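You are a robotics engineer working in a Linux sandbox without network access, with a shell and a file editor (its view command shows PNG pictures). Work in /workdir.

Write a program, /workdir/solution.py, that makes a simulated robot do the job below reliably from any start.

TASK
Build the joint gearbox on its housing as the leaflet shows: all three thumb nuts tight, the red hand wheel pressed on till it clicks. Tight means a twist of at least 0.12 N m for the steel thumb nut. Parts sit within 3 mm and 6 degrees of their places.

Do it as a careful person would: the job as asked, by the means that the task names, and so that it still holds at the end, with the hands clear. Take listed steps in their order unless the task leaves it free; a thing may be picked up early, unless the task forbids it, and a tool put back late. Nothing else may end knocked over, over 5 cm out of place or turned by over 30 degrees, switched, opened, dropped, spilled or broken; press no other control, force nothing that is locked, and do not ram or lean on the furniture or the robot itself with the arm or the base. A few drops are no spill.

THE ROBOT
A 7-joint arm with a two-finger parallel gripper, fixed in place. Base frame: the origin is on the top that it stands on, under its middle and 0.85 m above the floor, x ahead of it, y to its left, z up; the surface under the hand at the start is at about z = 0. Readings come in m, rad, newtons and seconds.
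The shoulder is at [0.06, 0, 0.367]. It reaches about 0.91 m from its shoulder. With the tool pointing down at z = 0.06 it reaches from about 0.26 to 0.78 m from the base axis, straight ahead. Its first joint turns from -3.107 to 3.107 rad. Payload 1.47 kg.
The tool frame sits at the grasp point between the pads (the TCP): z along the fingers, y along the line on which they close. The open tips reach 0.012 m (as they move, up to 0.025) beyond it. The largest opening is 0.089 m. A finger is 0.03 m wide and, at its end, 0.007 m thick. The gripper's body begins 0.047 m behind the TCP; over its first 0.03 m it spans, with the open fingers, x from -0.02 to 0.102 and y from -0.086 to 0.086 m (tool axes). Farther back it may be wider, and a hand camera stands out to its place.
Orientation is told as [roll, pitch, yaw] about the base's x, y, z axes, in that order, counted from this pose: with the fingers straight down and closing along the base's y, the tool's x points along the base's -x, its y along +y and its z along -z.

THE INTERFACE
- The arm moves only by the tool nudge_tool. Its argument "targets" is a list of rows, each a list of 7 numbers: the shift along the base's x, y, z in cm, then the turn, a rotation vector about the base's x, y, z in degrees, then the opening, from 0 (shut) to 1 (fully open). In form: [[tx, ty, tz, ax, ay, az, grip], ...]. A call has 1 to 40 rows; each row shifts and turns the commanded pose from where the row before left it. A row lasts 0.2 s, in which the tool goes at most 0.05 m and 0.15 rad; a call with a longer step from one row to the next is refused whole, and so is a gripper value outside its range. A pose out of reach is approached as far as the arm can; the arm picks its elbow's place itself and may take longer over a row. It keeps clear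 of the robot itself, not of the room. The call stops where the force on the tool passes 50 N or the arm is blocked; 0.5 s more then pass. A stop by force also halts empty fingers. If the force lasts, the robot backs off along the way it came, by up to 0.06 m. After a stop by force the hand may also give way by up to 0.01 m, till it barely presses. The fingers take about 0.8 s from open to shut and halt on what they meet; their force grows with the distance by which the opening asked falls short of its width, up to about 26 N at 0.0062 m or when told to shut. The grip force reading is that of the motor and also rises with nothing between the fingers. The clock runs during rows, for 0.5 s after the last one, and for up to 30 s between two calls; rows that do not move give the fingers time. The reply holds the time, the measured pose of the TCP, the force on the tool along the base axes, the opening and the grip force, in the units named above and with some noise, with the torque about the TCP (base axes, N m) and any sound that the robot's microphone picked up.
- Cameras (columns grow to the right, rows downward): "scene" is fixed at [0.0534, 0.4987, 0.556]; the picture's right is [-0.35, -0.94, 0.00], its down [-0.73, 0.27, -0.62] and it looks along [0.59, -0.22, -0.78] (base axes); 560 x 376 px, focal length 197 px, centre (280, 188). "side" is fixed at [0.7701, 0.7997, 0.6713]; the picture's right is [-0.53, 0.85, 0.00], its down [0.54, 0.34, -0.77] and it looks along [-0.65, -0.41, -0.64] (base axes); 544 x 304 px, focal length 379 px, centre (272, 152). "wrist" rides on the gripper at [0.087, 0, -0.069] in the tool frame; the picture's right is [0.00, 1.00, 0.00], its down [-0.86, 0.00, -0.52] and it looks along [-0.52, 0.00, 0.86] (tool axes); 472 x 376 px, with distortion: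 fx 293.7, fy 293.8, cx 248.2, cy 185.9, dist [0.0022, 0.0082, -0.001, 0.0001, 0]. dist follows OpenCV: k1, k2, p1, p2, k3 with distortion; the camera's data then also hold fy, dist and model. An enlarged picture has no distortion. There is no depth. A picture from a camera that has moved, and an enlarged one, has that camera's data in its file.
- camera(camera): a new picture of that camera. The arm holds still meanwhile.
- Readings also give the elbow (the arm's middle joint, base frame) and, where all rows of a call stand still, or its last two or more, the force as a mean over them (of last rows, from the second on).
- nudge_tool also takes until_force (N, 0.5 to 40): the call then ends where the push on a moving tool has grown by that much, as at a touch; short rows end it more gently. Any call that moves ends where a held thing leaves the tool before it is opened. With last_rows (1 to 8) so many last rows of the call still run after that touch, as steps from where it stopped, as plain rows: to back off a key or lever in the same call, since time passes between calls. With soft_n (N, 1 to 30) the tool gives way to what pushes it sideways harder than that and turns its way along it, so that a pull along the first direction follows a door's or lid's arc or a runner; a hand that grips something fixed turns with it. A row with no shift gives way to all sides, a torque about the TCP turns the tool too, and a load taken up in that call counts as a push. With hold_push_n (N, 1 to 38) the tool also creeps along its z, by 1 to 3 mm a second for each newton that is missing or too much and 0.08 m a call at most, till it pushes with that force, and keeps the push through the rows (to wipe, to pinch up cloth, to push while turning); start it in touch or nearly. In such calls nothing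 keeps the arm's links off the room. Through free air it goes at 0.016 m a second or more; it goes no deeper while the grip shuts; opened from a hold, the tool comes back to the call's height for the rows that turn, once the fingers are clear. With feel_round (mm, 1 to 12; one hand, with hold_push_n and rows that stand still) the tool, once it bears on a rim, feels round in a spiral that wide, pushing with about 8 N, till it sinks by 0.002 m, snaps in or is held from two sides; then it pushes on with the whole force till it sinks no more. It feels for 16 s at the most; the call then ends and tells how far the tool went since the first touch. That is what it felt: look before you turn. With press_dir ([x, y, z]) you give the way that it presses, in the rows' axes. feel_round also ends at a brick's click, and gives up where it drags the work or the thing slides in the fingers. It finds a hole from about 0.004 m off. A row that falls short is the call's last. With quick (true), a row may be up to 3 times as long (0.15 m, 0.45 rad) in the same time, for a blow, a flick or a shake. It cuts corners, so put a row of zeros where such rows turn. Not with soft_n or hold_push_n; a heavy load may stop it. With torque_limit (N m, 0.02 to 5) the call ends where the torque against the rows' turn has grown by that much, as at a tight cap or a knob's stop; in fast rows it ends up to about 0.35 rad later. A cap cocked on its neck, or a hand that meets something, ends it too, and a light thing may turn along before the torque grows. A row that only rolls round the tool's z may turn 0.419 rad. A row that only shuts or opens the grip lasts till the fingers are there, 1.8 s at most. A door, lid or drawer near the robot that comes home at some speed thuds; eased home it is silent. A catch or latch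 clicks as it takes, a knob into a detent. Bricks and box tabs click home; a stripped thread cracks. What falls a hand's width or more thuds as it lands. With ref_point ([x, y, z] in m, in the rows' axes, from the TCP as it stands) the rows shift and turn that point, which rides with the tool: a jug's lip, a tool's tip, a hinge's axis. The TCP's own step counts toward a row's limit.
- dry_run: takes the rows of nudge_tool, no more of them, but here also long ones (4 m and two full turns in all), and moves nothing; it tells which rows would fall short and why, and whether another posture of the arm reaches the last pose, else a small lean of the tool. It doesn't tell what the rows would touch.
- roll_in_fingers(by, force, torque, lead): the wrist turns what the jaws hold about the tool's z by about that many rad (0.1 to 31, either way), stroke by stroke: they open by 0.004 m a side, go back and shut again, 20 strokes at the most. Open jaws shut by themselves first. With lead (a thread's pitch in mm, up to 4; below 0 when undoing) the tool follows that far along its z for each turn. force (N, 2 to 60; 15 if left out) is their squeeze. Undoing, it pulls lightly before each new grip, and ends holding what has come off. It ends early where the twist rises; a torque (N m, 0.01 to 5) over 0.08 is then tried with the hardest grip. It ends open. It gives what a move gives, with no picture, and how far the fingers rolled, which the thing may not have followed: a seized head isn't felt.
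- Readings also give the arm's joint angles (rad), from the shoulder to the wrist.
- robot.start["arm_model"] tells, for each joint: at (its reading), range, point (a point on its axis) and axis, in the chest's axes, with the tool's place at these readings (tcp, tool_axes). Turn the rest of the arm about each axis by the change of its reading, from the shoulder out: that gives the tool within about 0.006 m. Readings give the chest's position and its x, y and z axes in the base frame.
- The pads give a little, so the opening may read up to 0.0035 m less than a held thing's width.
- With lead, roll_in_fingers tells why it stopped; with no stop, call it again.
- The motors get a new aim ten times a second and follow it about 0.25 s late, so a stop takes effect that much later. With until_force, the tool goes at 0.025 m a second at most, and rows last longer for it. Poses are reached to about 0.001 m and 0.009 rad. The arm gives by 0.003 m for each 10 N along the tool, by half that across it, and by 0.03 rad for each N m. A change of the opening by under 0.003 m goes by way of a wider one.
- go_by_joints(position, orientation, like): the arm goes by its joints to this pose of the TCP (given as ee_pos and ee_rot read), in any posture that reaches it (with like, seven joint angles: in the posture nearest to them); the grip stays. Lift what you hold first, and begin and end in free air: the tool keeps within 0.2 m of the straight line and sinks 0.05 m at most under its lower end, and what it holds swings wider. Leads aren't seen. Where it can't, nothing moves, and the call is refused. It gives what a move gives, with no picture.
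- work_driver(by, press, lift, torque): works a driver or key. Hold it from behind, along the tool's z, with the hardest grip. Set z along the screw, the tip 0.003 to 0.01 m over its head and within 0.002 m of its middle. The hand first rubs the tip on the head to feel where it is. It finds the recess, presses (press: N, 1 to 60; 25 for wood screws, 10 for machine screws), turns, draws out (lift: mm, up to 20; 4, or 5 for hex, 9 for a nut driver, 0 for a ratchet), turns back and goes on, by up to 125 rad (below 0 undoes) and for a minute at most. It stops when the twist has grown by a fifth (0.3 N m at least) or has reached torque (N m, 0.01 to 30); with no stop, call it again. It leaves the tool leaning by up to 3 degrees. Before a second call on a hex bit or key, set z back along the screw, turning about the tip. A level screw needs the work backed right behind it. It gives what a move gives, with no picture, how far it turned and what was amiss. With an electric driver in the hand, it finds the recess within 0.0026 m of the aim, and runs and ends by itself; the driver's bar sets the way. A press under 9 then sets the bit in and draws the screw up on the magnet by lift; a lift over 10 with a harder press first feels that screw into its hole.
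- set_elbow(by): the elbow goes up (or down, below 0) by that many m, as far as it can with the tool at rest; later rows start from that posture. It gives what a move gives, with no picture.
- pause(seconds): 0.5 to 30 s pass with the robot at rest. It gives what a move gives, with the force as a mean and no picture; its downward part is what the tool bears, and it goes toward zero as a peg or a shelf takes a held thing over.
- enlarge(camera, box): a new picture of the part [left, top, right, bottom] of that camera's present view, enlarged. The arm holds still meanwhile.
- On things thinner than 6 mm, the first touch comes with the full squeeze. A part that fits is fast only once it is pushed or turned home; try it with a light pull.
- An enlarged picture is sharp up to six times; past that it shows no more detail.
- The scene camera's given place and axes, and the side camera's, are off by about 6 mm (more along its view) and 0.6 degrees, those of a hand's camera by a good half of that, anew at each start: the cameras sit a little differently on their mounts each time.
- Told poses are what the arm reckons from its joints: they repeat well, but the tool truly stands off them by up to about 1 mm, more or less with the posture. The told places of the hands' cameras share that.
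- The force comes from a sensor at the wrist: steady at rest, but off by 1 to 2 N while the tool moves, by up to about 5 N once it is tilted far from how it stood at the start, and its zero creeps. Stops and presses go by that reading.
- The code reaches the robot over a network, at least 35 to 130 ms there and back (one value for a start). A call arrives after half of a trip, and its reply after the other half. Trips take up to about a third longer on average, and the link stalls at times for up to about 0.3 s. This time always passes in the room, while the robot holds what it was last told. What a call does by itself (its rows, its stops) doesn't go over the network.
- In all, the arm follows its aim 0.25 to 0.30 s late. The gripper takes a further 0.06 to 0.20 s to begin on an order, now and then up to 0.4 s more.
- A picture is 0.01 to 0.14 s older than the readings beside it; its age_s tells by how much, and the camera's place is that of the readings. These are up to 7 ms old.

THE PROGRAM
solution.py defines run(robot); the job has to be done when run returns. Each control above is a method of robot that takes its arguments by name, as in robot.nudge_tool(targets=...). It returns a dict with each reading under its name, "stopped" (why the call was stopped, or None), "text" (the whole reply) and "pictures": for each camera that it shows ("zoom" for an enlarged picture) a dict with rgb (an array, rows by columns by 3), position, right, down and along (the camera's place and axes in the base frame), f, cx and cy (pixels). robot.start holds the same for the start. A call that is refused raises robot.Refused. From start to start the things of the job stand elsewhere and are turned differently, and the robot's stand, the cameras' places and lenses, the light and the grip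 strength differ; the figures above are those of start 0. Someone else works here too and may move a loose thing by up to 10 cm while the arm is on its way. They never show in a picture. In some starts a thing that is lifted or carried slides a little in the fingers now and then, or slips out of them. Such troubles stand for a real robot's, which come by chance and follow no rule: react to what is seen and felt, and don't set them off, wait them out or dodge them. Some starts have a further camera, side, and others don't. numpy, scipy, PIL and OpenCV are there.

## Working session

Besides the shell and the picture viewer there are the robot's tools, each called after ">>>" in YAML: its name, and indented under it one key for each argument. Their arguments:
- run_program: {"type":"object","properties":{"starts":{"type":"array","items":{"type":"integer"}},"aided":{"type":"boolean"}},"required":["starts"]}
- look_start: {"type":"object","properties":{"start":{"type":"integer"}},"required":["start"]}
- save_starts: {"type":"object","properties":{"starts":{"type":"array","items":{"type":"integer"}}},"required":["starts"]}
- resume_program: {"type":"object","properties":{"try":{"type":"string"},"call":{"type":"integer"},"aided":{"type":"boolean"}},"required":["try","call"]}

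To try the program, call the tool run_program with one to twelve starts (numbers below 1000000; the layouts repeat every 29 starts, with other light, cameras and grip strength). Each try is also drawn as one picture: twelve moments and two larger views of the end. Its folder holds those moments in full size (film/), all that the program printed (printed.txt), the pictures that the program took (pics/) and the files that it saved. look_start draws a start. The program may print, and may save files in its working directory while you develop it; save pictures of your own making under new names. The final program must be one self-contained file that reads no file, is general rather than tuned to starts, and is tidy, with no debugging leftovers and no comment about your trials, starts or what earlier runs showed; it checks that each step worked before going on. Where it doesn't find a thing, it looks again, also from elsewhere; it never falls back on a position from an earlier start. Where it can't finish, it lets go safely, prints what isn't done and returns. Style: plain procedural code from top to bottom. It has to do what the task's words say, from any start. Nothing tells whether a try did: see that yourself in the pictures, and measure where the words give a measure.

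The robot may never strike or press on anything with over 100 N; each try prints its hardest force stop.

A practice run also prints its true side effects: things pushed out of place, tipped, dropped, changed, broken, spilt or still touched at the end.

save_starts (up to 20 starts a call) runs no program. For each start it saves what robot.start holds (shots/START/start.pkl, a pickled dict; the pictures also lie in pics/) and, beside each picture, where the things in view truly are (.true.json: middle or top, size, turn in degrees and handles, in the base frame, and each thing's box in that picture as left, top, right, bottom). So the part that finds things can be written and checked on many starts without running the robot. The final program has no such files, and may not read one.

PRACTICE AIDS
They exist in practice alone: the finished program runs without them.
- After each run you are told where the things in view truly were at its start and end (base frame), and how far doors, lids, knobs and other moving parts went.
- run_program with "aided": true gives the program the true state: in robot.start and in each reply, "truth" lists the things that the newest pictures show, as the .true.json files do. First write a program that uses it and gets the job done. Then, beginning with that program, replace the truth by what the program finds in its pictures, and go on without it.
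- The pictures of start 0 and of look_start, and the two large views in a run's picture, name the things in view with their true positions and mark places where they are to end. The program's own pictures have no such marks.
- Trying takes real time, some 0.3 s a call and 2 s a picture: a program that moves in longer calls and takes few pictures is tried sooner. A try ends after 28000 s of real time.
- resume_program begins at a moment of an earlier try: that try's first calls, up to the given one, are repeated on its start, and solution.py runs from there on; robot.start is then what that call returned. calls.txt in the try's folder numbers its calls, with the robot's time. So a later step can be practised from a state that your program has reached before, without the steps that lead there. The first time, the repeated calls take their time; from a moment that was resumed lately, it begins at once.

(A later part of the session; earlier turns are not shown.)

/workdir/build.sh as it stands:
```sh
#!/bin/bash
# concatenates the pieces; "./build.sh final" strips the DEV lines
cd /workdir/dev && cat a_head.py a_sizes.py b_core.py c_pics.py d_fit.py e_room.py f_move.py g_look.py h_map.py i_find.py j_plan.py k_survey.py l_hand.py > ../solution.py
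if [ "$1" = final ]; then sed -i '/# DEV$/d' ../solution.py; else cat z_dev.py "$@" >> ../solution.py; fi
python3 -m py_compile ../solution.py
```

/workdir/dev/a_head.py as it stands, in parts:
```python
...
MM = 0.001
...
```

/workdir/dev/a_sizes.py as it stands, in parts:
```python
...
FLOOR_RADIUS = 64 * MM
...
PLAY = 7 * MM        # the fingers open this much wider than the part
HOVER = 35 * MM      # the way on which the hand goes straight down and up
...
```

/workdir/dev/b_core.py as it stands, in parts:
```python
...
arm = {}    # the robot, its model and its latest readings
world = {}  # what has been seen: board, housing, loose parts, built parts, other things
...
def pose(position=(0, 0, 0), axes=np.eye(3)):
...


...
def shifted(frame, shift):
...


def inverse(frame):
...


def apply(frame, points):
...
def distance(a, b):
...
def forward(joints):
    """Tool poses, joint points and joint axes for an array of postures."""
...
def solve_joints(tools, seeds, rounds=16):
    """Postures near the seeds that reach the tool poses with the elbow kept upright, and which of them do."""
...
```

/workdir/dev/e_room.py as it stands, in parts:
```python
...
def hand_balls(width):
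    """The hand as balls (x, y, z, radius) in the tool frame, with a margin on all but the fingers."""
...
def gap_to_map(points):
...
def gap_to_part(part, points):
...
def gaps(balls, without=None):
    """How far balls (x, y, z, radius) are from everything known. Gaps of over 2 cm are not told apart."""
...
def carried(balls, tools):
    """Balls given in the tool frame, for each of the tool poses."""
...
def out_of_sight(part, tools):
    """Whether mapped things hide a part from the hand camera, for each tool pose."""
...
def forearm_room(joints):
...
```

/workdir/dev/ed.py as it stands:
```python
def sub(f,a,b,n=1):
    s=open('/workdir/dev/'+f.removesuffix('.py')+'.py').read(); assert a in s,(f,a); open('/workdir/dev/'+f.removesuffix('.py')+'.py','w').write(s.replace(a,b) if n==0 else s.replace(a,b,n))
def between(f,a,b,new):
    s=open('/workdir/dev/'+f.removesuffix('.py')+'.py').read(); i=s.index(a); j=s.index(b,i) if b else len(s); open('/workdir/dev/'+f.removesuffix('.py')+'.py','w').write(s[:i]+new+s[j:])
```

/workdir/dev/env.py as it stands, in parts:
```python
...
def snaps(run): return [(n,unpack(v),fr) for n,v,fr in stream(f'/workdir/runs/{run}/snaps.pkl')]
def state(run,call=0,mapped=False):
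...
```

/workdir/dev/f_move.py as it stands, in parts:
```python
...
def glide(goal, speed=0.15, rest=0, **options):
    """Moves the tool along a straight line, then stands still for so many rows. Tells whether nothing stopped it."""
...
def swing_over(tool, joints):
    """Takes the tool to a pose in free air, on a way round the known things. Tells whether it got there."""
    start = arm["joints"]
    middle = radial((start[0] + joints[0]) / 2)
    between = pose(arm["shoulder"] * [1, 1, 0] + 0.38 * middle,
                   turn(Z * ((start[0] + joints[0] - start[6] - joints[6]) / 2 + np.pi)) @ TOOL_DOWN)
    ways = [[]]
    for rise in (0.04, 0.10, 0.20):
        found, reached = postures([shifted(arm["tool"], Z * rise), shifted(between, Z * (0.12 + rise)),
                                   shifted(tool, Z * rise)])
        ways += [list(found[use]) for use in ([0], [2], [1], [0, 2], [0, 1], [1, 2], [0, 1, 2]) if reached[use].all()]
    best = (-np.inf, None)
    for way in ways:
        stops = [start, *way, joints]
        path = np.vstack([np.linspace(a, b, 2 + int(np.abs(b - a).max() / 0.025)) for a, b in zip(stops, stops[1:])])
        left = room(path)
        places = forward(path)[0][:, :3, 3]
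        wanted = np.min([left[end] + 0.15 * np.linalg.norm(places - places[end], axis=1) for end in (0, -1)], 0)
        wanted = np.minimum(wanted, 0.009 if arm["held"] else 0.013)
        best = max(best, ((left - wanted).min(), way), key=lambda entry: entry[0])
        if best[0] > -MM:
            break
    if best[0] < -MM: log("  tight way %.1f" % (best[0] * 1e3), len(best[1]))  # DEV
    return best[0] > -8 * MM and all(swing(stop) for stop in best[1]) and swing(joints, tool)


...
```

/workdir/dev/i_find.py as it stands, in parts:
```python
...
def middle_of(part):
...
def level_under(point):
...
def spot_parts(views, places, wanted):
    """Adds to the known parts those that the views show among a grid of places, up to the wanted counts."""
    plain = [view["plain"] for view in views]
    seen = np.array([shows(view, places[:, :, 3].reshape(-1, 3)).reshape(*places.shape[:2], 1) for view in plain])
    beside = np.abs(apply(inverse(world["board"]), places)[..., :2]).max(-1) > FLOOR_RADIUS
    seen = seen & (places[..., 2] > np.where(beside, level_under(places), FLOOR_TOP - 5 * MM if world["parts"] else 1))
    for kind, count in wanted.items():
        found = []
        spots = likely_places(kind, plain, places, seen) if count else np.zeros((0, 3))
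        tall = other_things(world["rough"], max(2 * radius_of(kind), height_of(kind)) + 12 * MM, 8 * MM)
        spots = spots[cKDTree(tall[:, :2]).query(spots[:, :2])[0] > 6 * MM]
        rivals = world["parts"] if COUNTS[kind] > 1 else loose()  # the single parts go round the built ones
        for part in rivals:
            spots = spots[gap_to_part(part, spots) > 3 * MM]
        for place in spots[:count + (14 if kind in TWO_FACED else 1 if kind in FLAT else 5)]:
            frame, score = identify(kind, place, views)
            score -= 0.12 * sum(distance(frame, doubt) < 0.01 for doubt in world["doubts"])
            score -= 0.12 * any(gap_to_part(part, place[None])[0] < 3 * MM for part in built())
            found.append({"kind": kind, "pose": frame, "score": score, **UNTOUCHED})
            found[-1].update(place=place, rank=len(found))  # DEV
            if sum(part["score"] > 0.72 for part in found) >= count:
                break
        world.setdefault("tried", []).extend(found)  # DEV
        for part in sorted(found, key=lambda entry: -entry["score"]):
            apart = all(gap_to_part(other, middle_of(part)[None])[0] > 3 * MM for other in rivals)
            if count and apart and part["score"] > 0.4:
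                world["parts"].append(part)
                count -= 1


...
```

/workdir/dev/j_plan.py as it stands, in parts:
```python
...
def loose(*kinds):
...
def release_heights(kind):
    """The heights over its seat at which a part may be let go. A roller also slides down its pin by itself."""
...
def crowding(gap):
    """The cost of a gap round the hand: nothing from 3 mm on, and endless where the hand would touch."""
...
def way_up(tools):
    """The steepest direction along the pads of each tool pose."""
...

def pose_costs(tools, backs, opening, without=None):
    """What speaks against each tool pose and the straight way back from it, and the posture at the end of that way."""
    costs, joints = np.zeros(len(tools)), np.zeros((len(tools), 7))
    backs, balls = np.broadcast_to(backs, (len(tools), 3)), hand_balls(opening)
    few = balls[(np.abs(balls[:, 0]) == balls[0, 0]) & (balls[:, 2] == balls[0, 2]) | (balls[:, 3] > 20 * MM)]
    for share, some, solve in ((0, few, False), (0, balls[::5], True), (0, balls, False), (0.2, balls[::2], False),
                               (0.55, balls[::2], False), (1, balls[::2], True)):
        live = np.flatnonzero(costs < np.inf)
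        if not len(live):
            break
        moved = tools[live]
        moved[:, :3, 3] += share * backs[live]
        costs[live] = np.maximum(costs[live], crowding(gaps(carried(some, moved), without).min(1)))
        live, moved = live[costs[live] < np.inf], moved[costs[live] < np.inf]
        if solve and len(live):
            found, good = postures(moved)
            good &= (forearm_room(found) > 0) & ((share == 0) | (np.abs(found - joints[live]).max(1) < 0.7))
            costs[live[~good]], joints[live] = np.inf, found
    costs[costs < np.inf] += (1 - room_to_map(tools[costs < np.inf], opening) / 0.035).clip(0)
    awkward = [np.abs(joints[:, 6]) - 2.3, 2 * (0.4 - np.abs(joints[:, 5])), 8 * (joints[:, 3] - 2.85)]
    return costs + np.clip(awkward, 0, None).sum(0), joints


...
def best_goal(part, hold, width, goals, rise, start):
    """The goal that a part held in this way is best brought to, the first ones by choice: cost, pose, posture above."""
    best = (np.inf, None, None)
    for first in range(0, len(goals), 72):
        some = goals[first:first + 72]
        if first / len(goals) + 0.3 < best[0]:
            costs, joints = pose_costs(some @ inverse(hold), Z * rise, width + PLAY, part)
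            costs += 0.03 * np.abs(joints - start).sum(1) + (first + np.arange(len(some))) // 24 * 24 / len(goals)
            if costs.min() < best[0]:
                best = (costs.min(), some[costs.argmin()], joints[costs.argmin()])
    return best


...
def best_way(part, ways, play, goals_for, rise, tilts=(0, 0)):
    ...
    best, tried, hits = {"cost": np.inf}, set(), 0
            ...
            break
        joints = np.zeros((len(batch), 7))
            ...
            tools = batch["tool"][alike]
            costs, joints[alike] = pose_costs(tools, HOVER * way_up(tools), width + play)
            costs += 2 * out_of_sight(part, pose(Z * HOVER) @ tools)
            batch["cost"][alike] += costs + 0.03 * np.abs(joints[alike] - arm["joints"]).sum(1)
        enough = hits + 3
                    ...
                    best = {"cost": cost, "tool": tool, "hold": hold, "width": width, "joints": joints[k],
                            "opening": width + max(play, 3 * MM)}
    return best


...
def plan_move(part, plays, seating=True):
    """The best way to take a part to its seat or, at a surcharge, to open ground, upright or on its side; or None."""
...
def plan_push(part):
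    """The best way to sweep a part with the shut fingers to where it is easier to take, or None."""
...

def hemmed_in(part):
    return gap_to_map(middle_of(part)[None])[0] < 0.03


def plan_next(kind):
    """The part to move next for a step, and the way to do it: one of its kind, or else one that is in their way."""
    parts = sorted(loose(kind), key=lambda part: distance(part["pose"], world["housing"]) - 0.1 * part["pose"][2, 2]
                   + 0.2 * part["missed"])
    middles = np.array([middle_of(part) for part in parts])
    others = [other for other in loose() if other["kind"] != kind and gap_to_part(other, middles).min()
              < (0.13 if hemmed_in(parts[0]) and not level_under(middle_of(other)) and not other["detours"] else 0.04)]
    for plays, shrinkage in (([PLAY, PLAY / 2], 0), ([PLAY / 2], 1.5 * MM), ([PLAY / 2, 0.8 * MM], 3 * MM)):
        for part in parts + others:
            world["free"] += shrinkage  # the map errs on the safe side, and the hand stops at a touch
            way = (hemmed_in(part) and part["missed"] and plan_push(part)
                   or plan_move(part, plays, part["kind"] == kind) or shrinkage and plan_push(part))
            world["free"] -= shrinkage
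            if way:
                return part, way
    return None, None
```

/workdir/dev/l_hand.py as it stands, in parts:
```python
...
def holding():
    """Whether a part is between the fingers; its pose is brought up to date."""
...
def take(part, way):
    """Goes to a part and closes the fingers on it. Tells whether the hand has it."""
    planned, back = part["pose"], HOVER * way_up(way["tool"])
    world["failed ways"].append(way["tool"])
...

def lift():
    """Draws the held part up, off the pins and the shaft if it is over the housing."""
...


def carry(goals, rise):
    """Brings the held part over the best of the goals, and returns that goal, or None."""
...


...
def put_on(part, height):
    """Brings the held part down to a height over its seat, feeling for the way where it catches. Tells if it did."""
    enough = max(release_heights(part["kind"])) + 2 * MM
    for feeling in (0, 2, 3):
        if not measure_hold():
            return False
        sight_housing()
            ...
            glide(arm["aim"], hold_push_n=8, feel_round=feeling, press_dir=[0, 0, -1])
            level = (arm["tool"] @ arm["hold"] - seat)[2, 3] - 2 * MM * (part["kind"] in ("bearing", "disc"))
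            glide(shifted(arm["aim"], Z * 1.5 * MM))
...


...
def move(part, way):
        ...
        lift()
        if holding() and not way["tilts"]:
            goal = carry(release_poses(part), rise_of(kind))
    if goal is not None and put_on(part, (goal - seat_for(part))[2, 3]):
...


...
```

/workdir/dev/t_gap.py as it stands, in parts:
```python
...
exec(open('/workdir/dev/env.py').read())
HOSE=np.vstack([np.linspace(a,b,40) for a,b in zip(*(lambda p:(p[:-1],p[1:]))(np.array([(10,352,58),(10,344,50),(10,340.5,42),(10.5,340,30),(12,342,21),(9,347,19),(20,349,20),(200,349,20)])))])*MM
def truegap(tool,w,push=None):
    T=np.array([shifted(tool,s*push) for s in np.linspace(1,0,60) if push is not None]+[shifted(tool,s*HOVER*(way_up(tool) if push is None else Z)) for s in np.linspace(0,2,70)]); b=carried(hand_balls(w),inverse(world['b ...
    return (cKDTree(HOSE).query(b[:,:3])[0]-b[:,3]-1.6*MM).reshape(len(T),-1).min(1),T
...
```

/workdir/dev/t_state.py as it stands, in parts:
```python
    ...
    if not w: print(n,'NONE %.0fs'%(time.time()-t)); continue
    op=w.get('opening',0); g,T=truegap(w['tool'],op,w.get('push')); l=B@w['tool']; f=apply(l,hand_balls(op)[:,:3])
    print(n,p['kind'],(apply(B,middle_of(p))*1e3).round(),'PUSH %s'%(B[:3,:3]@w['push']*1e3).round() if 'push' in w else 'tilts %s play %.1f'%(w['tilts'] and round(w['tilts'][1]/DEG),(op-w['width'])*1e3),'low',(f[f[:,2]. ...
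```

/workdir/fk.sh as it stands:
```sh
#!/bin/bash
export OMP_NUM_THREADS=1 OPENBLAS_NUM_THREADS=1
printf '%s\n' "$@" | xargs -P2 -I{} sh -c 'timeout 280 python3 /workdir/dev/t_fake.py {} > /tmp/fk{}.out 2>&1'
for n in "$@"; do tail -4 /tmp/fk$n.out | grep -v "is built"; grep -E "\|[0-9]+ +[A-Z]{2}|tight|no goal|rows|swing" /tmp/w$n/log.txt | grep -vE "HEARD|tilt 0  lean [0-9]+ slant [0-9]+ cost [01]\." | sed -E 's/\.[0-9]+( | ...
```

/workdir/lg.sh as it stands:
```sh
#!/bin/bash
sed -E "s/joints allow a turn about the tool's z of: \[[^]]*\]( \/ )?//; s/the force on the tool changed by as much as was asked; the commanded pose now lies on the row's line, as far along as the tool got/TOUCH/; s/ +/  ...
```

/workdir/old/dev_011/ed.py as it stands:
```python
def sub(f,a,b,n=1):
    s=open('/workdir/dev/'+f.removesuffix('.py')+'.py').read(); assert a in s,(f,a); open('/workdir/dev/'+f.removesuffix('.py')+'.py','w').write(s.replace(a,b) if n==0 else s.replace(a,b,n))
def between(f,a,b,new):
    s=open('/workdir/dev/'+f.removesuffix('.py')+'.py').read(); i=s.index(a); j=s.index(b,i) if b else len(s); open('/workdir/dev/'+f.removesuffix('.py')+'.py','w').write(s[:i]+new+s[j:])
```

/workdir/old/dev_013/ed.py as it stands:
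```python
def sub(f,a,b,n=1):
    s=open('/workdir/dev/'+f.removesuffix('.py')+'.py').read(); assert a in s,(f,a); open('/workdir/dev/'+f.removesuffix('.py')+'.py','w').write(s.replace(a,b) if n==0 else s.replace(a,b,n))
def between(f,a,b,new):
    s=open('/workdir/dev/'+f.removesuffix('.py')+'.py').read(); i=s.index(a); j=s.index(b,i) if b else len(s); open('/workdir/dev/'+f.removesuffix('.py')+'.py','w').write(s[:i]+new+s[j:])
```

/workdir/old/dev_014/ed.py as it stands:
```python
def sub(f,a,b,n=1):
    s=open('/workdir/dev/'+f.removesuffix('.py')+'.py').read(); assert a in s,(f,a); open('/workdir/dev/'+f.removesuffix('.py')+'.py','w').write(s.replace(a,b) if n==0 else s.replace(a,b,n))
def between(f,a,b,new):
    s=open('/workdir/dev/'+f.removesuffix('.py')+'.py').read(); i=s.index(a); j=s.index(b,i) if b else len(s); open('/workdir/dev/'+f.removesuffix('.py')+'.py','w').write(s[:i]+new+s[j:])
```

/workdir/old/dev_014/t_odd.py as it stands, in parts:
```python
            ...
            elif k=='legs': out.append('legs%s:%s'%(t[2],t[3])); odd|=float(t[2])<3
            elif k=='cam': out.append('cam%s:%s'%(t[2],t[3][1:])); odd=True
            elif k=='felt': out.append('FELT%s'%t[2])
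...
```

```bash
cd /workdir && sed -i "s/out.append('cam%s:%s'%(t\[2\],t\[3\]\[1:\])); odd=True/out.append('cam%s'%t[2]); odd|=float(t[3])<.6/" dev/t_odd.py; python3 dev/t_odd.py 014_start{98,94,80,115,59,67,73,76,82} | cut -c1-330
```

```text
== 014_start98 822|3214 23 moves
  203 DISC(-140,-32,23) t18 l0 s18 c1.4 close.93 g40.8 h.88 o11.8 h.90 o-0.2 tu2.14 tu0.44 seat.95:-0.0 m0.4
  366 ROLLER(0,322,8) t81 STAGE 90 l82 s1 c10.0 close.85  TOUCHED known 13.3 mapped 2.2 [ 13.11 342.99 34.66] g21.3(2,-0,25) LOOKED for roller [0.27 0.63 0 ] 0.13 4 ['r' 0.85 [266 635 7] 89]
  406 PUSH(0,324,7) roller -40,0 c7.1 LOOKED for roller [0.23 0.63 0 ] 0.13 4 ['r' 0.85 [229 634 8] 86]
  444 ROLLER(-36,323,7) t86 l68 s19 c6.8 close.87 g14.0 h.96 o18.9 seat.96:0.5 LOOKED for roller [ 0.27 0.56 -0 ] 0.17 4 [] LOOKED for roller [ 0.27 0.31 -0 ] 0.17 4 ['r' 0.68 [305 167 28] 0]
  550 RING(54,-234,30) t0 l0 s0 c0.5 close.94 g26.5 <oints allow a turn about the tool's z of: [1.222, -4.887] / stopp>  SLIPPED [321.29 75.14 86.5 ] LOOKED for ring [0.32 0.08 0 ] 0.13 4 ['r' 0.96 [325 76 30] 0]
  699 NUT(-97,353,7) t0 l8 s7 c1.1 close.89 g21.6 h.82 o13.5 h.87 o6.7 seat.92:6.1 s6:-1,27,28,26 seat.89:0.2 cam-6.3 cam0.8
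== 014_start94 758|3499 21 moves
  156 SHAFT(-157,91,4) t86 l38 s48 c4.2 close.74 g12.0  tight way -1.1 1 h.87(-0,0,-1|0,8,-0) o29.6 h.83 o29.2 FELT-3.4 seat.87:-0.2 cam20.9 cam3.3 cam-1.0 seat.85:-0.6
  203 BEARING(33,-343,11) t48 l45 s11 c3.4 close.36 LOOKED for bearing [0.3 0.02 0 ] 0.13 4 ['b' 0.66 [298 20 1] 0]
  236 BEARING(33,-341,1) t0 l22 s23 c7.2 g31.6 h.96(0,0,5|-0,0,0) o12.4 h.94 o12.5 FELT0.9 seat.91:0.5
  372 ROLLER(80,175,28) t0 l0 s0 c0.7 close.92 g13.7 h.96 o27.8 h.98 o18.7 seat.95:-0.2
  467 RING(54,-235,30) t0 l0 s0 c0.5 close.82 g26.3(-0,0,2) h.93 o0.3 seat.93:0.1
  575 NUT(30,319,10) t59 STAGE 90 l93 s38 c13.1 close.90  TOUCHED known 9.5 mapped 3.8 [ 13.18 341.1 45.99] g29.7(0,-0,19) LOOKED for nut [0.29 0.68 0 ] 0.13 4 ['n' 0.88 [294 680 11] 54]
  613 PUSH(31,319,10) nut -160,0 c5.7 LOOKED for nut [0.13 0.68 0 ] 0.13 4 ['n' 0.88 [137 679 10] 52]
  649 NUT(-125,319,10) t52 l53 s0 c2.1 close.94 g22.1 h.84(0,-0,-0|-0,-3,-0) o13.1 h.89 o12.7 FELT5.4 seat.91:6.5 s6:-9,19,16,25 seat.86:0.5 cam-0.1
  710 FLANGE(-155,-5,19) t0 l0 s0 c0.9 close.81 legs1.5:-13.5 g26.9 h.81 legs2.3:-2.5 o0.0 seat.92:0.7
  731 WHEEL(-185,274,9) t0 l0 s0 c0.4 close.84 g33.3 h.83(-0,0,-2|-0,-0,-0) o0.7 seat.80:0.9 snap seat.84:0.3
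== 014_start80 921|3783 29 moves
  394 NUT(126,334,7) t0 STAGE 22 l15 s15 c10.7 close.86  TOUCHED known 3.4 mapped -3.3 [114.4 348.44 24.88] g24.8(0,0,11) LOOKED for nut [0.39 0.7 0 ] 0.13 4 ['n' 0.82 [391 695 7] 0]
  432 NUT(126,334,7) t0 STAGE 22 l15 s15 c11.8 close.86  TOUCHED known 3.6 mapped -2.3 [114.54 347.38 24.48] g24.8(1,-0,10) LOOKED for nut [0.39 0.7 0 ] 0.13 4 ['n' 0.82 [391 696 7] 0]
  472 NUT(126,334,7) t0 STAGE 22 l15 s15 c13.7 close.86  TOUCHED known 3.7 mapped -2.3 [146.29 347.35 21.43] g24.8(0,-0,11) LOOKED for nut [0.39 0.7 0 ] 0.13 4 ['n' 0.84 [391 696 7] 0]
  511 NUT(126,334,7) t0 STAGE 22 l22 s22 c15.3 close.79  TOUCHED known 1.9 mapped -2.5 [146.28 347.51 21.37] g24.8(0,0,8) LOOKED for nut [0.39 0.7 0 ] 0.13 4 ['n' 0.8 [391 695 7] 0]
  550 NUT(126,334,7) t0 STAGE 22 l15 s15 c18.5 close.86  TOUCHED known 3.3 mapped -3.1 [114.28 348.24 24.69] g24.8(0,0,11) LOOKED for nut [0.39 0.7 0 ] 0.13 4 ['n' 0.82 [391 695 7] 0]
  596 NUT(126,337,7) t0 STAGE 22 l15 s15 c20.6 close.86  TOUCHED known -0.1 mapped -0.1 [108.69 345.15 15.19] g21.6(0,0,2)
  615 PUSH(98,332,7) roller -160,0 c7.5 LOOKED for roller [0.2 0.69 0 ] 0.13 4 ['r' 0.79 [212 680 7] 89]
  654 ROLLER(-52,319,7) t90 STAGE 90 l89 s8 c7.3 close.97 g19.9 LOOKED for roller [0.16 0.49 0 ] 0.07 4 ['r' 0.86 [164 489 25] 89]
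  710 RING(54,-235,30) t0 l7 s7 c0.4 close.95 g26.9 h.89(1,-1,-1|0,-3,-0) o0.6 seat.95:0.1
== 014_start115 905|3472 27 moves
  191 BEARING(142,117,15) t90 STAGE 90 l90 s0 c5.0 close.95 g32.1 LOOKED for bearing [0.08 0.53 0 ] 0.07 4 [] LOOKED for bearing [ 0.27 0.66 -0 ] 0.17 4 ['b' 0.88 [ 76 529 16] 89]
  255 BEARING(-189,119,15) t90 STAGE 25 l75 s15 c5.2 close.97 g32.1 <oints allow a turn about the tool's z of: [5.061, -1.745] / stopp> LOOKED for bearing [0.07 0.53 0 ] 0.13 4 ['b' 0.91 [ 11 495 6] 0]
  446 ROLLER(53,317,10) t0 l22 s22 c4.8  tight way -8.2 1
  447 ROLLER(53,317,10) t0 l22 s22 c5.1  tight way -7.2 1 close.92 g13.5 h.97 o0.3 seat.97:-0.1
  469 ROLLER(-5,324,10) t0 l15 s15 c6.5 close.86  TOUCHED known 19.5 mapped 2.8 [ 10.76 342.17 48.61] g20.7(0,-1,28) LOOKED for roller [0.26 0.73 0 ] 0.13 4 ['r' 0.77 [260 734 10] 0]
  507 ROLLER(-135,209,7) t89 STAGE 90 l90 s1 c5.7 close.96 g14.1 LOOKED for roller [0.08 0.55 0 ] 0.07 4 ['r' 0.82 [ 76 549 7] 88]
  541 ROLLER(-189,139,7) t89 l45 s44 c3.5 close.97 g14.1 h.96 o26.5 h.95 o26.7 FELT14.5 seat.96:0.1
  567 PUSH(-5,324,10) roller -70,0 c4.7 LOOKED for roller [0.19 0.73 0 ] 0.13 4 ['r' 0.78 [193 735 10] 0]
  797 FLANGE(-70,-254,37) t0 l22 s22 c1.2 close.92 legs3.8:0.0 g27.6  SLIPPED [194.37 153.5 72.61] LOOKED for flange [0.19 0.15 0 ] 0.13 4 ['f' 0.94 [195 157 37] 0] cam-0.7
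  876 WHEEL(-89,122,27) t0 l0 s0 c0.3 close.88 g33.6 h.87 o1.5 seat.88:1.7 snap seat.85:0.1
== 014_start59 796|3423 23 moves
  201 DISC(-188,4,10) t0 l0 s0 c0.9 close.95 g40.8 h.92 o10.6 h.94 o0.7 tu1.91 tu0.79 tu0.69 tu1.38 tu1.22 tu0.64 tu0.70 tu0.54 seat.94:0.1 m1.3
  420 ROLLER(-135,204,7) t89 STAGE 90 l90 s1 c5.7 close.92 g14.0 LOOKED for roller [0.16 0.44 0 ] 0.07 4 ['r' 0.79 [165 439 25] 89]
  583 NUT(-81,329,10) t90 STAGE 90 l98 s8 c5.9 close.88 g22.1 LOOKED for nut [0.34 0.5 0 ] 0.07 4 ['n' 0.85 [345 500 29] 89]
  617 NUT(80,190,28) t90 l68 s22 c3.7 close.90 g22.1 h.91 o9.6 h.89 o8.9 FELT9.1 h.88 o9.0 FELT8.6  no goal LOOKED for nut [0.32 0.31 0 ] 0.13 4 ['n' 0.79 [313 322 76] 90]
== 014_start67 694|2969 26 moves
  202 DISC(-68,-145,28) t0 l22 s22 c1.7 close.91 g40.9 h.92(-1,-1,-1|-0,-1,5) sight.30 o12.0 h.92 o0.3 tu0.92 tu1.07 tu0.25 seat.93:-0.1 m0.4
  310 ROLLER(136,143,7) t86 l68 s18 c4.3 close.71 g13.9 <oints allow a turn about the tool's z of: [2.443, -3.665] / stopp>  SLIPPED [181.76 370.25 140.75] LOOKED for roller [0.18 0.37 0 ] 0.13 4 ['r' 0.9 [224 448 25] 89]
  350 ROLLER(-39,137,24) t90 l68 s22 c4.3 close.99 g13.9 h.95(-0,-1,2|1,0,-0) o17.8 seat.95:0.5
  527 NUT(-95,196,25) t0 l0 s0 c0.0 close.89 g21.1 h.87 o12.3 h.87 o6.4 seat.91:5.8 s6:-12,20,31,23 seat.89:-0.1
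== 014_start73 656|2741 20 moves
  180 BEARING(112,28,24) t0 l0 s0 c0.3 close.93 g31.7 h.97 o11.6 h.97(-0,-0,-0|-1,5,0) o-0.1 seat.93:0.2
  232 ROLLER(-47,123,28) t0 l0 s0 c0.7 close.00 LOOKED for roller [0.22 0.53 0 ] 0.13 4 ['r' 0.89 [289 570 28] 0]
== 014_start76 778|3211 23 moves
  156 SHAFT(111,-20,43) t0 l0 s0 c0.2 close.89 g12.1 h.87(-0,-0,-2|0,3,-0) o0.6 seat.90:-0.6 cam0.3 seat.89:0.1
  184 BEARING(-113,87,24) t0 l0 s0 c0.3 close.95 g31.2 h.95 o11.2 h.95(0,0,0|-0,4,0) o0.6 seat.93:0.2
  269 ROLLER(-121,161,28) t0 l0 s0 c0.7 close.98 g13.2 <oints allow a turn about the tool's z of: [2.967, -4.712] / stopp>  SLIPPED [245.46 347.21 105.6 ] LOOKED for roller [0.25 0.35 0 ] 0.13 4 ['r' 0.91 [214 407 25] 89]
  309 ROLLER(-51,97,25) t89 l38 s52 c4.0 close.95 g14.1 h.87(-0,-0,-0|0,-6,0) o19.1 seat.99:0.0
  383 ROLLER(-147,234,10) t0 l0 s0 c0.7 close.97 g14.1 h.99(-0,0,-2|0,-1,0) o18.2 seat.97:0.6
  401 ROLLER(135,135,7) t89 STAGE 90 l90 s1 c5.7 close.97 g14.1 LOOKED for roller [0.34 0.5 0 ] 0.07 4 ['r' 0.86 [346 501 25] 89]
  453 ROLLER(-41,324,6) t90 STAGE 90 l90 s0 c8.2 close.90 g14.1 LOOKED for roller [0.35 0.5 0 ] 0.07 4 ['r' 0.9 [345 501 25] 89]
  574 NUT(38,284,25) t0 l0 s0 c0.3 close.89 g21.6 h.89 o6.2 seat.89:6.2 s6:-2,3,4,9,10,12,15 s7:-20,13,18,23 seat.87:-0.1
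  626 NUT(135,264,10) t53 STAGE 90 l78 s30 c8.6 close.83 g23.1 LOOKED for nut [0.17 0.44 0 ] 0.07 4 ['n' 0.82 [164 437 29] 89]
== 014_start82 675|3050 20 moves
  205 DISC(-68,-144,28) t0 l0 s0 c0.8 close.89 g40.7 h.86(0,-0,-1|0,-0,4) o-0.3 tu1.32 tu1.19 tu1.25 tu1.18 tu1.76 tu1.14 tu1.01 tu0.99 tu1.12 tu1.50 tu1.15 tu1.02 seat.88:-0.5 m1.1
```

```bash
cd /workdir && sed -n '/^617|/,/^700|/p' runs/014_start59/log.txt | grep -v "stroke\|sight\|torque_limit" | head -30 | ./lg.sh | cut -c1-300; R=runs/014_start59; python3 mont.py pics/t.png 3 0.7 $(ls $R/s06[1-3]*.jpg | head -6)
```

```text
617|2493 still [] 0
617|2504 LOOKED for nut [0.34 0.5 0. ] 0.07 4 [(n, 0.85, array([345., 500., 29.]), 89)]
617|2506 NUT [ 80.03 190.38 28.78] tilt 90 lean 68 slant 22 cost 3.7
621|2522 close nut 0.90 0.35 [-0.5 0.15 0.08] [-0.47 0.47 -0.24]
624|2531 grip 22.1 of 21.6 [ 0.66 -0.04 0.09] [-0.38 -0.33 0.25]
626|2544 rows [ 1.72 1.08 -0.68 1.48 -0.09 1.72 2.44] [ 1.22 0.93 0. 1.45 -0.5 1.85 2.78]
627|2546 rows [ 1.69 1.16 -0.65 1.44 -0.06 1.68 2.47] [ 1.22 1.02 0. 1.41 -0.5 1.8 2.8 ]
629|2549 hold nut 0.91 [-0.03 -0.03 0.01] [ 0.18 -0.18 0. ] w 22.1
632|2567 send {until_force: 8} err [-0.12 0.26 4.05] F [ 0.9 -0.1 0.4] w 22.1 stopped in row 9: TOUCH
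632|2567 over 9.6 [-0.12 0.26] [ 0.9 -0.1 0.4]
634|2577 hold nut 0.89 [-0.02 -0.09 -0.36] [ 0.23 -0.12 0. ] w 22.1
637|2595 send {until_force: 8} err [-0.05 0.64 3.39] F [ 0.9 -0.3 -0.2] w 22.1 stopped in row 5: TOUCH
637|2595 over 8.9 [-0.05 0.64] [ 0.9 -0.3 -0.2]
638|2788 send {hold_push_n: 8, feel_round: 2, press_dir: [0, 0, -1]} err [ 0.25 0.74 -0.2 ] F [-0.85 -1.75 6.64] w 22.1 the tool went since the first touch: [0.0001, 0.0, -0.0001]
639|2795 felt 9.1
640|2802 send {} err [-0.2 -0.4 -2.6] F [ 0.9 -0.1 -1.5] w 22.1 
641|2804 hold nut 0.88 [-0.06 -0.16 0.11] [ 0.17 -0.27 0. ] w 22.1
643|2808 send {} err [-0.48 -0.09 -1.99] F [-0.2 -0.5 1.8] w 22.1 
644|2821 send {until_force: 8} err [-0.68 -0.39 3.52] F [ 0.1 -0.6 0.2] w 22.1 stopped in row 4: TOUCH
644|2821 over 9.0 [-0.68 -0.39] [ 0.1 -0.6 0.2]
645|2965 send {hold_push_n: 8, feel_round: 3, press_dir: [0, 0, -1]} err [-1.38 -0.99 -0.6 ] F [-0.21 -0.43 6.23] w 22.1 the tool went since the first touch: [-0.0008, -0.0007, -0.0001]
646|2972 felt 8.6
647|2978 send {} err [-1.3 0.5 -2.5] F [ 0.6 -0.3 -1.7] w 22.1 
648|2979 send {} err [-1.1 0.9 -2.32] F [ 1. 0.3 -1.3] w 22.1 
648|2980 no goal
649|2985 send {until_force: 4} err [-1.8 1.8 91.9] F [0.3 0.2 0.1] w 22.1 stopped in row 8: TOUCH
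679|3016 still [] 0
679|3023 LOOKED for nut [0.32 0.31 0. ] 0.13 4 [(n, 0.79, array([313., 322., 76.]), 90)]
679|3023 NUT [48.11 11.82 76.02] tilt 90 lean 23 slant 68 cost 2.0
683|3031 close nut 0.91 0.76 [ 0.62 -0.05 0.1 ] [-0.77 -0.3 1.34]
```

View /workdir/pics/t.png

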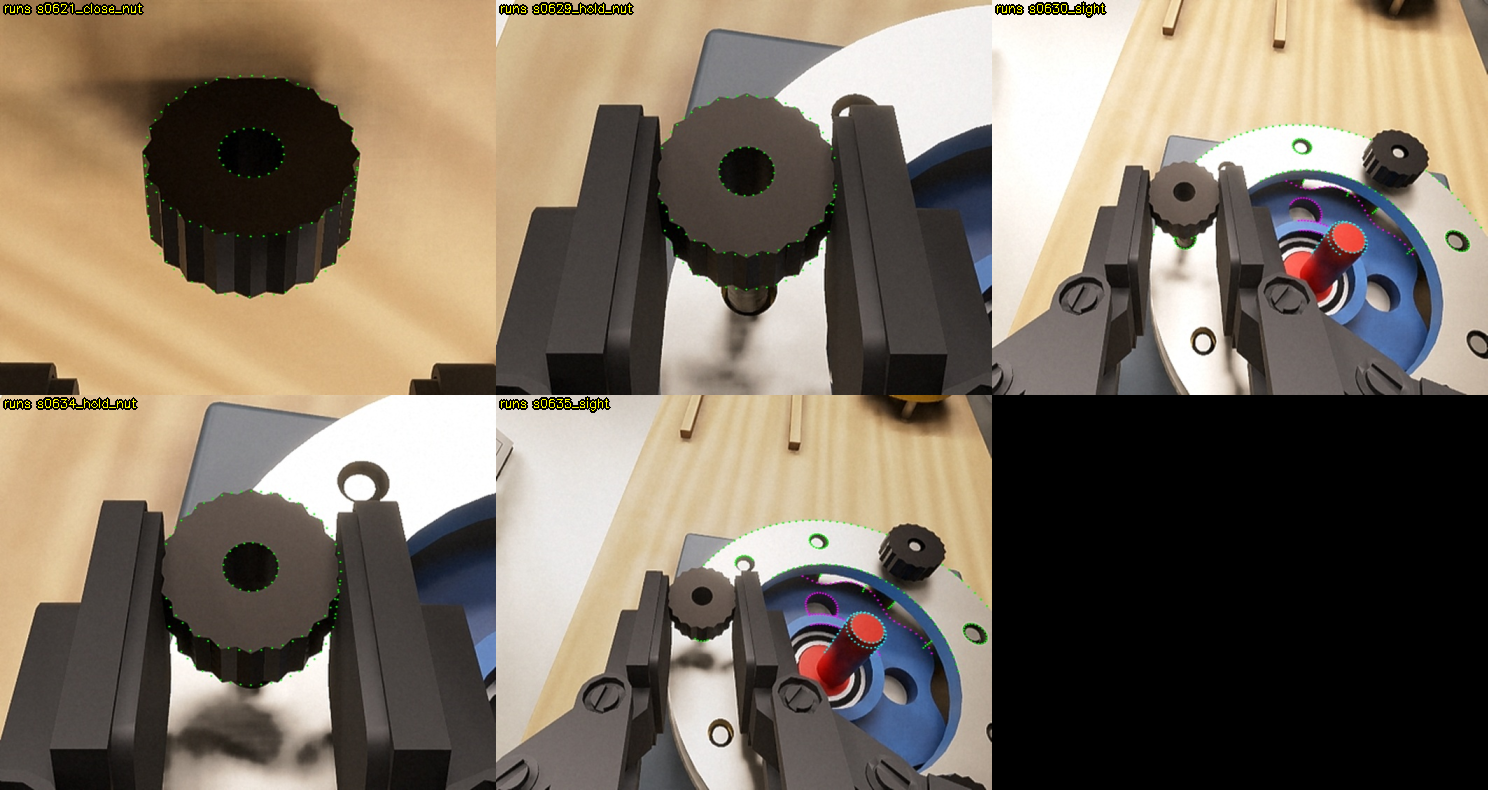

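```bash
cd /workdir && cat > /tmp/t.py <<'E'
exec(open('/workdir/dev/env.py').read())
state('014_start59',617,True); B=inverse(world['board'])
sn={n:v for n,v,f in snaps('014_start59') if n.startswith('s063')}
T=shifted(sn['s0634_hold_nut']['tool'],-Z*6*MM); arm['width']=.022; arm['held']=loose('nut')[-1]
q=solve_joints(T[None],[[1.69,1.16,-0.65,1.44,-0.06,1.68,2.47]])[0]; print(q)
print(apply(B,forward(q)[1][0])*1e3, forearm_room(q))
b=carried(hand_balls(.022),T[None])[0]; g=gaps(b); k=np.argsort(g)[:4]; print(g[k]*1e3,hand_balls(.022)[k]*1e3,apply(B,b[k,:3])*1e3)
print([(p['kind'],(apply(B,middle_of(p))*1e3).round().tolist()) for p in loose()]); print((B@T))
E
python3 /tmp/t.py; ls runs/014_start59/film; grep -E "^ *(62[5-9]|63[0-9]|64[0-9])\b" runs/014_start59/calls.txt | cut -c1-90 | head -30
```

```text
[[ 1.688  1.202 -0.65   1.419 -0.034  1.673  2.471]]
[[-205.455 -309.653  366.7  ]
 [-205.455 -309.653  366.7  ]
 [-237.006  -38.142  472.453]
 [-207.227  -19.534  433.404]
 [ -35.435  215.532  237.171]
 [ -35.435  215.532  237.171]
 [  23.35   157.699  145.596]] [0.02]
[-0.364 -0.231 -0.156 -0.022] [[-15.     11.     24.924   0.   ]
 [-15.    -11.     24.924   0.   ]
 [-16.     11.     21.924   0.   ]
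 [-16.    -11.     21.924   0.   ]] [[40.231  2.202 65.524]
 [61.893  6.041 65.657]
 [39.679  5.309 65.732]
 [61.341  9.148 65.865]]
[('flange', [-70.0, -255.0, 37.0]), ('wheel', [-182.0, 140.0, 9.0]), ('nut', [80.0, 190.0, 29.0])]
[[ 0.06  -0.985  0.164  0.048]
 [-0.373 -0.174 -0.911  0.021]
 [ 0.926 -0.006 -0.378  0.089]
 [ 0.     0.     0.     1.   ]]
00_0s.png
01_33s.png
02_66s.png
03_131s.png
04_186s.png
05_263s.png
06_336s.png
07_463s.png
08_638s.png
09_791s.png
10_931s.png
11_1050s.png
625 784.1 s nudge_tool
626 789.6 s nudge_tool
627 791.0 s nudge_tool
628 791.8 s nudge_tool
629 791.9 s enlarge
630 792.2 s enlarge
631 793.2 s nudge_tool
632 795.8 s nudge_tool
633 796.8 s nudge_tool
634 796.9 s enlarge
635 797.3 s enlarge
636 798.2 s nudge_tool
637 800.1 s nudge_tool
638 817.2 s nudge_tool
639 818.1 s nudge_tool
640 819.1 s nudge_tool
641 819.1 s enlarge
642 819.5 s enlarge
643 820.4 s nudge_tool
644 821.9 s nudge_tool
645 839.2 s nudge_tool
646 840.0 s nudge_tool
647 841.0 s nudge_tool
648 842.0 s nudge_tool
649 844.5 s nudge_tool
```

```bash
cd /workdir && cat > /tmp/e.py <<'E'
exec(open('/workdir/dev/ed.py').read())
sub('l_hand','''    enough = max(release_heights(part["kind"])) + 2 * MM
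    for feeling in (0, 2, 3):
''','''    for feeling in (0, 2, 3):
        enough = max(release_heights(part["kind"])) + (4 if feeling else 2) * MM
''')
sub('l_hand',''' - 2 * MM * (part["kind"] in ("bearing", "disc"))''','')
sub('i_find','score -= 0.12 * any(','score -= 0.15 * any(')
sub('j_plan','''            costs, joints = pose_costs(some @ inverse(hold), Z * rise, width + PLAY, part)
''','''            tools = some @ inverse(hold)
            costs, joints = pose_costs(tools, Z * rise, width + PLAY, part)
            costs = np.maximum(costs, crowding(gaps(carried(hand_balls(width)[::3], tools), part).min(1)))
''')
E
python3 /tmp/e.py; ./build.sh; export OMP_NUM_THREADS=1; V=1 timeout 550 python3 dev/t_state.py 014_start80 394 432 > /tmp/b.out 2>&1 & ./fk.sh 40; wait; cat /tmp/b.out
```

```text
40 calls 482 pics 110 sim 661 cpu 46
45|3 DISC [-140 -31 23 ] tilt 18 lean 0 slant 18 cost 1.4
195|26 ROLLER [ 0 324 7] tilt 87 STAGE 90 lean 90 slant 3 cost 9.7
212|26 FIND AGAIN
212|28 ROLLER [ 80. 190. 24] tilt 90 lean 68 slant 22 cost 4.2
230|33 WHEEL [166 289 9. ] tilt 0 STAGE 25 lean 0 slant 0 cost 3.4
245|42 ROLLER [ 67 330 10. ] tilt 0 lean 8 slant 7 cost 6.1
394 nut [126. 334.   7.] tilts 22 play 3.0 low [107. 317.   3.] z [ 0.    0.26 -0.97] x [ 0.  -1.  -0.3] cost 10.7 true 1.2  22s
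432 nut [127. 335.   7.] tilts 22 play 3.5 low [146. 317.   3.] z [-0.    0.26 -0.97] x [-0.  -1.  -0.3] cost 11.8 true 1.0  16s
```

View /workdir/runs/014_start76/film.png

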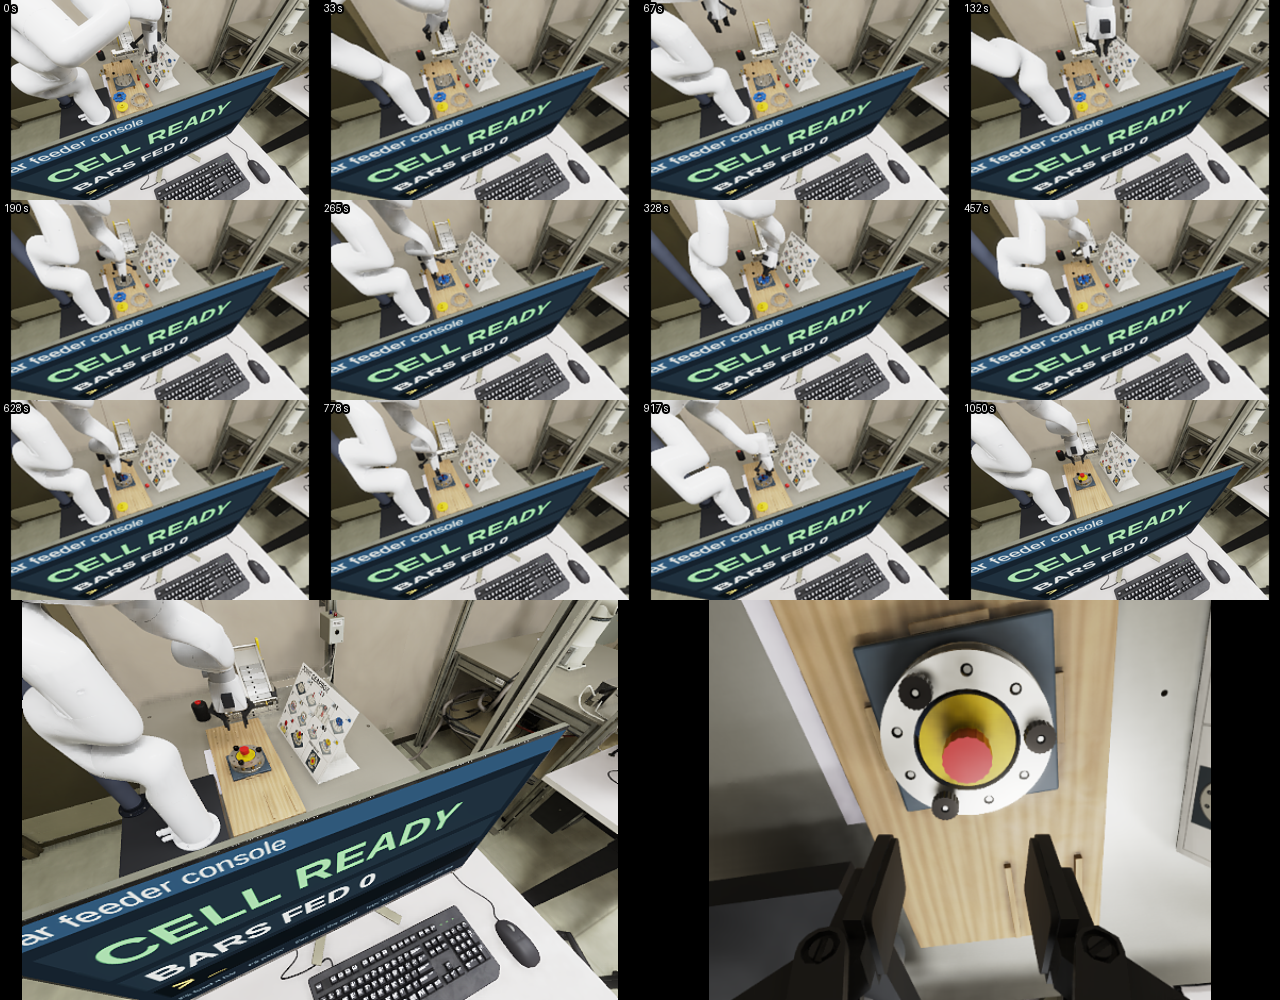

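```bash
cd /workdir && cat > /tmp/e.py <<'E'
exec(open('/workdir/dev/ed.py').read())
between('j_plan','def hemmed_in(part):',None,'''def plan_next(kind):
    """The part to move next for a step, and the way to do it: one of its kind, or else one that is in their way."""
    parts = sorted(loose(kind), key=lambda part: distance(part["pose"], world["housing"]) - 0.1 * part["pose"][2, 2]
                   + 0.2 * part["missed"])
    middles = np.array([middle_of(part) for part in parts])
    others = [(gap_to_part(other, middles).min(), other) for other in loose() if other["kind"] != kind]
    near = parts + [other for gap, other in others if gap < 0.04]
    farther = [other for gap, other in others
               if 0.04 < gap < 0.13 and not level_under(middle_of(other)) and not other["detours"]]
    # The map errs on the safe side and the hand stops at a touch, so the mapped things may be taken to be smaller.
    for some, plays, shrinkage in ((near, [PLAY, PLAY / 2], 0), (near + farther, [PLAY / 2], 1.5), (near, [], 1.5),
                                   (near, [PLAY / 2, 0.8 * MM], 3), (near, [], 3)):
        for part in some:
            world["free"] += shrinkage * MM
            stuck = not plays or part["missed"] and hemmed_in(part)
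            way = stuck and plan_push(part) or plan_move(part, plays, part["kind"] == kind)
            world["free"] -= shrinkage * MM
            if way:
                return part, way
    return None, None
''')
sub('j_plan','''def pose_costs(''','''def hemmed_in(part):
    return gap_to_map(middle_of(part)[None])[0] < 0.03


def way_back(part, tools):
    """The shift from each tool pose at a part to where the hand hovers; along the fingers if things may overhang."""
    return HOVER * (-tools[..., :3, 2] if hemmed_in(part) else way_up(tools))


def pose_costs(''')
sub('j_plan','''            costs, joints[alike] = pose_costs(tools, HOVER * way_up(tools), width + play)
            costs += 2 * out_of_sight(part, pose(Z * HOVER) @ tools)
''','''            costs, joints[alike] = pose_costs(tools, way_back(part, tools), width + play)
            tools[:, :3, 3] += way_back(part, tools)
            costs += 2 * out_of_sight(part, tools)
''')
sub('j_plan','''"opening": width + max(play, 3 * MM)}''','''"opening": width + max(play, 3 * MM), "back": way_back(part, tool)}''')
sub('l_hand','''planned, back = part["pose"], HOVER * way_up(way["tool"])''','''planned, back = part["pose"], way["back"]''')
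between('l_hand','def lift():','def carry(','''def lift(back=Z * HOVER):
    """Draws the held part back; or, if it is over the housing, up off the pins and the shaft."""
    local = inverse(world["housing"]) @ arm["tool"] @ arm["hold"]
    if np.hypot(*local[:2, 3]) < FLOOR_RADIUS:
        back = Z * max(0.064 - local[2, 3], 0)
    glide(shifted(arm["aim"], back), speed=0.06)


''')
sub('l_hand','''        lift()
        if holding() and not''','''        lift(way["back"])
        if holding() and not''')
sub('t_gap','def truegap(tool,w,push=None):','def truegap(tool,w,push=None,back=None):')
sub('t_gap','[shifted(tool,s*HOVER*(way_up(tool) if push is None else Z)) for s in np.linspace(0,2,70)]','[shifted(tool,min(s,1)*(back if push is None else Z*HOVER)+max(s-1,0)*Z*HOVER) for s in np.linspace(0,2,70)]')
sub('t_gap',"op,w.get('push'))","op,w.get('push'),w.get('back'))")
sub('t_gap',"(20,349,20),(200,349,20)","(20,348,21),(200,348,21)")
sub('t_state',"op,w.get('push'))","op,w.get('push'),w.get('back'))")
E
python3 /tmp/e.py; ./build.sh; export OMP_NUM_THREADS=1; (for a in "014_start80 394" "014_start94 575" "014_start115 469 446" ; do timeout 250 python3 dev/t_state.py $a; done > /tmp/b.out 2>&1 ) & (for a in "014_start93 408" "014_start98 366" "013_start64 400"; do timeout 250 python3 dev/t_state.py $a; done > /tmp/a.out 2>&1 ); wait; cat /tmp/b.out /tmp/a.out
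```

```text
394 nut [126. 334.   7.] tilts 22 play 3.0 low [107. 317.   3.] z [ 0.    0.26 -0.97] x [ 0.  -1.  -0.3] cost 10.7 true 2.0  23s
575 nut [ 31. 319.  11.] tilts 90 play 7.0 low [ 52. 319.   8.] z [-0.    0.61 -0.79] x [0.  0.8 0.6] cost 13.1 true -0.8  3s
469 roller [ -6. 324.  10.] tilts None play 7.0 low [-23. 314.  10.] z [ 0.    0.26 -0.97] x [-0.   1.   0.3] cost 6.5 true -1.3  7s
446 roller [ 53. 317.  10.] tilts None play 7.0 low [ 71. 314.  11.] z [-0.    0.38 -0.92] x [0.  0.9 0.4] cost 4.7 true 4.9  5s
408 wheel [-67. 334.   9.] tilts 25 play 3.5 low [-42. 318.   5.] z [-0.    0.26 -0.97] x [0.  1.  0.3] cost 5.2 true 27.8  6s
366 roller [  0. 322.   8.] tilts 90 play 7.0 low [ 18. 312.   6.] z [ 0.    0.02 -1.  ] x [-0. -1. -0.] cost 10.0 true -1.3  4s
388 roller [ 36. 333.   7.] tilts 90 play 3.5 low [ 52. 325.   3.] z [ 0.01  0.71 -0.71] x [0.  0.7 0.7] cost 14.7 true 2.5  4s
```

```bash
cd /workdir && cat > /tmp/e.py <<'E'
exec(open('/workdir/dev/ed.py').read())
sub('f_move','''    best = (-np.inf, None)
''','''    best, margin = (-np.inf, None), 0.009 if arm["held"] else 0.013
''')
sub('f_move','''        wanted = np.minimum(wanted, 0.009 if arm["held"] else 0.013)
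        best = max(best, ((left - wanted).min(), way)''','''        best = max(best, ((left - np.minimum(wanted, margin)).min(), way)''')
sub('f_move','best[0] > -8 * MM and','best[0] > -0.85 * margin and')
E
python3 /tmp/e.py; ./build.sh; ./fk.sh 7 57; rm -rf old/dev_015; cp -r dev old/dev_015
```

```text
7 calls 464 pics 109 sim 649 cpu 22
1|2 SHAFT [-158 91 8] tilt 96 lean 30 slant 66 cost 2.9
2|3 tight way -1 1
10|3 tight way -2 1
343|19 NUT [ 30 320 10] tilt 58 STAGE 90 lean 78 slant 22 cost 11.6
357|20 FIND AGAIN
357|20 NUT [ 80. 190. 28] tilt 90 lean 30 slant 60 cost 2.2
57 calls 492 pics 112 sim 687 cpu 48
27|9 BEARING [142 117 15] tilt 90 STAGE 90 lean 90 slant 0 cost 5.0
43|10 FIND AGAIN
51|20 BEARING [-190. 120. 15] tilt 90 lean 38 slant 53 cost 8.0
183|28 ROLLER [133 260 10. ] tilt 0 lean 30 slant 30 cost 3.3
202|33 ROLLER [ 53 318 10. ] tilt 0 lean 23 slant 22 cost 4.4
220|40 ROLLER [ -5 325 10. ] tilt 0 lean 30 slant 30 cost 7.3
239|43 ROLLER [-135 211 2] tilt 89 STAGE 90 lean 89 slant 0 cost 9.3
253|43 FIND AGAIN
253|44 ROLLER [-190. 140. 6] tilt 90 lean 30 slant 60 cost 3.4
```

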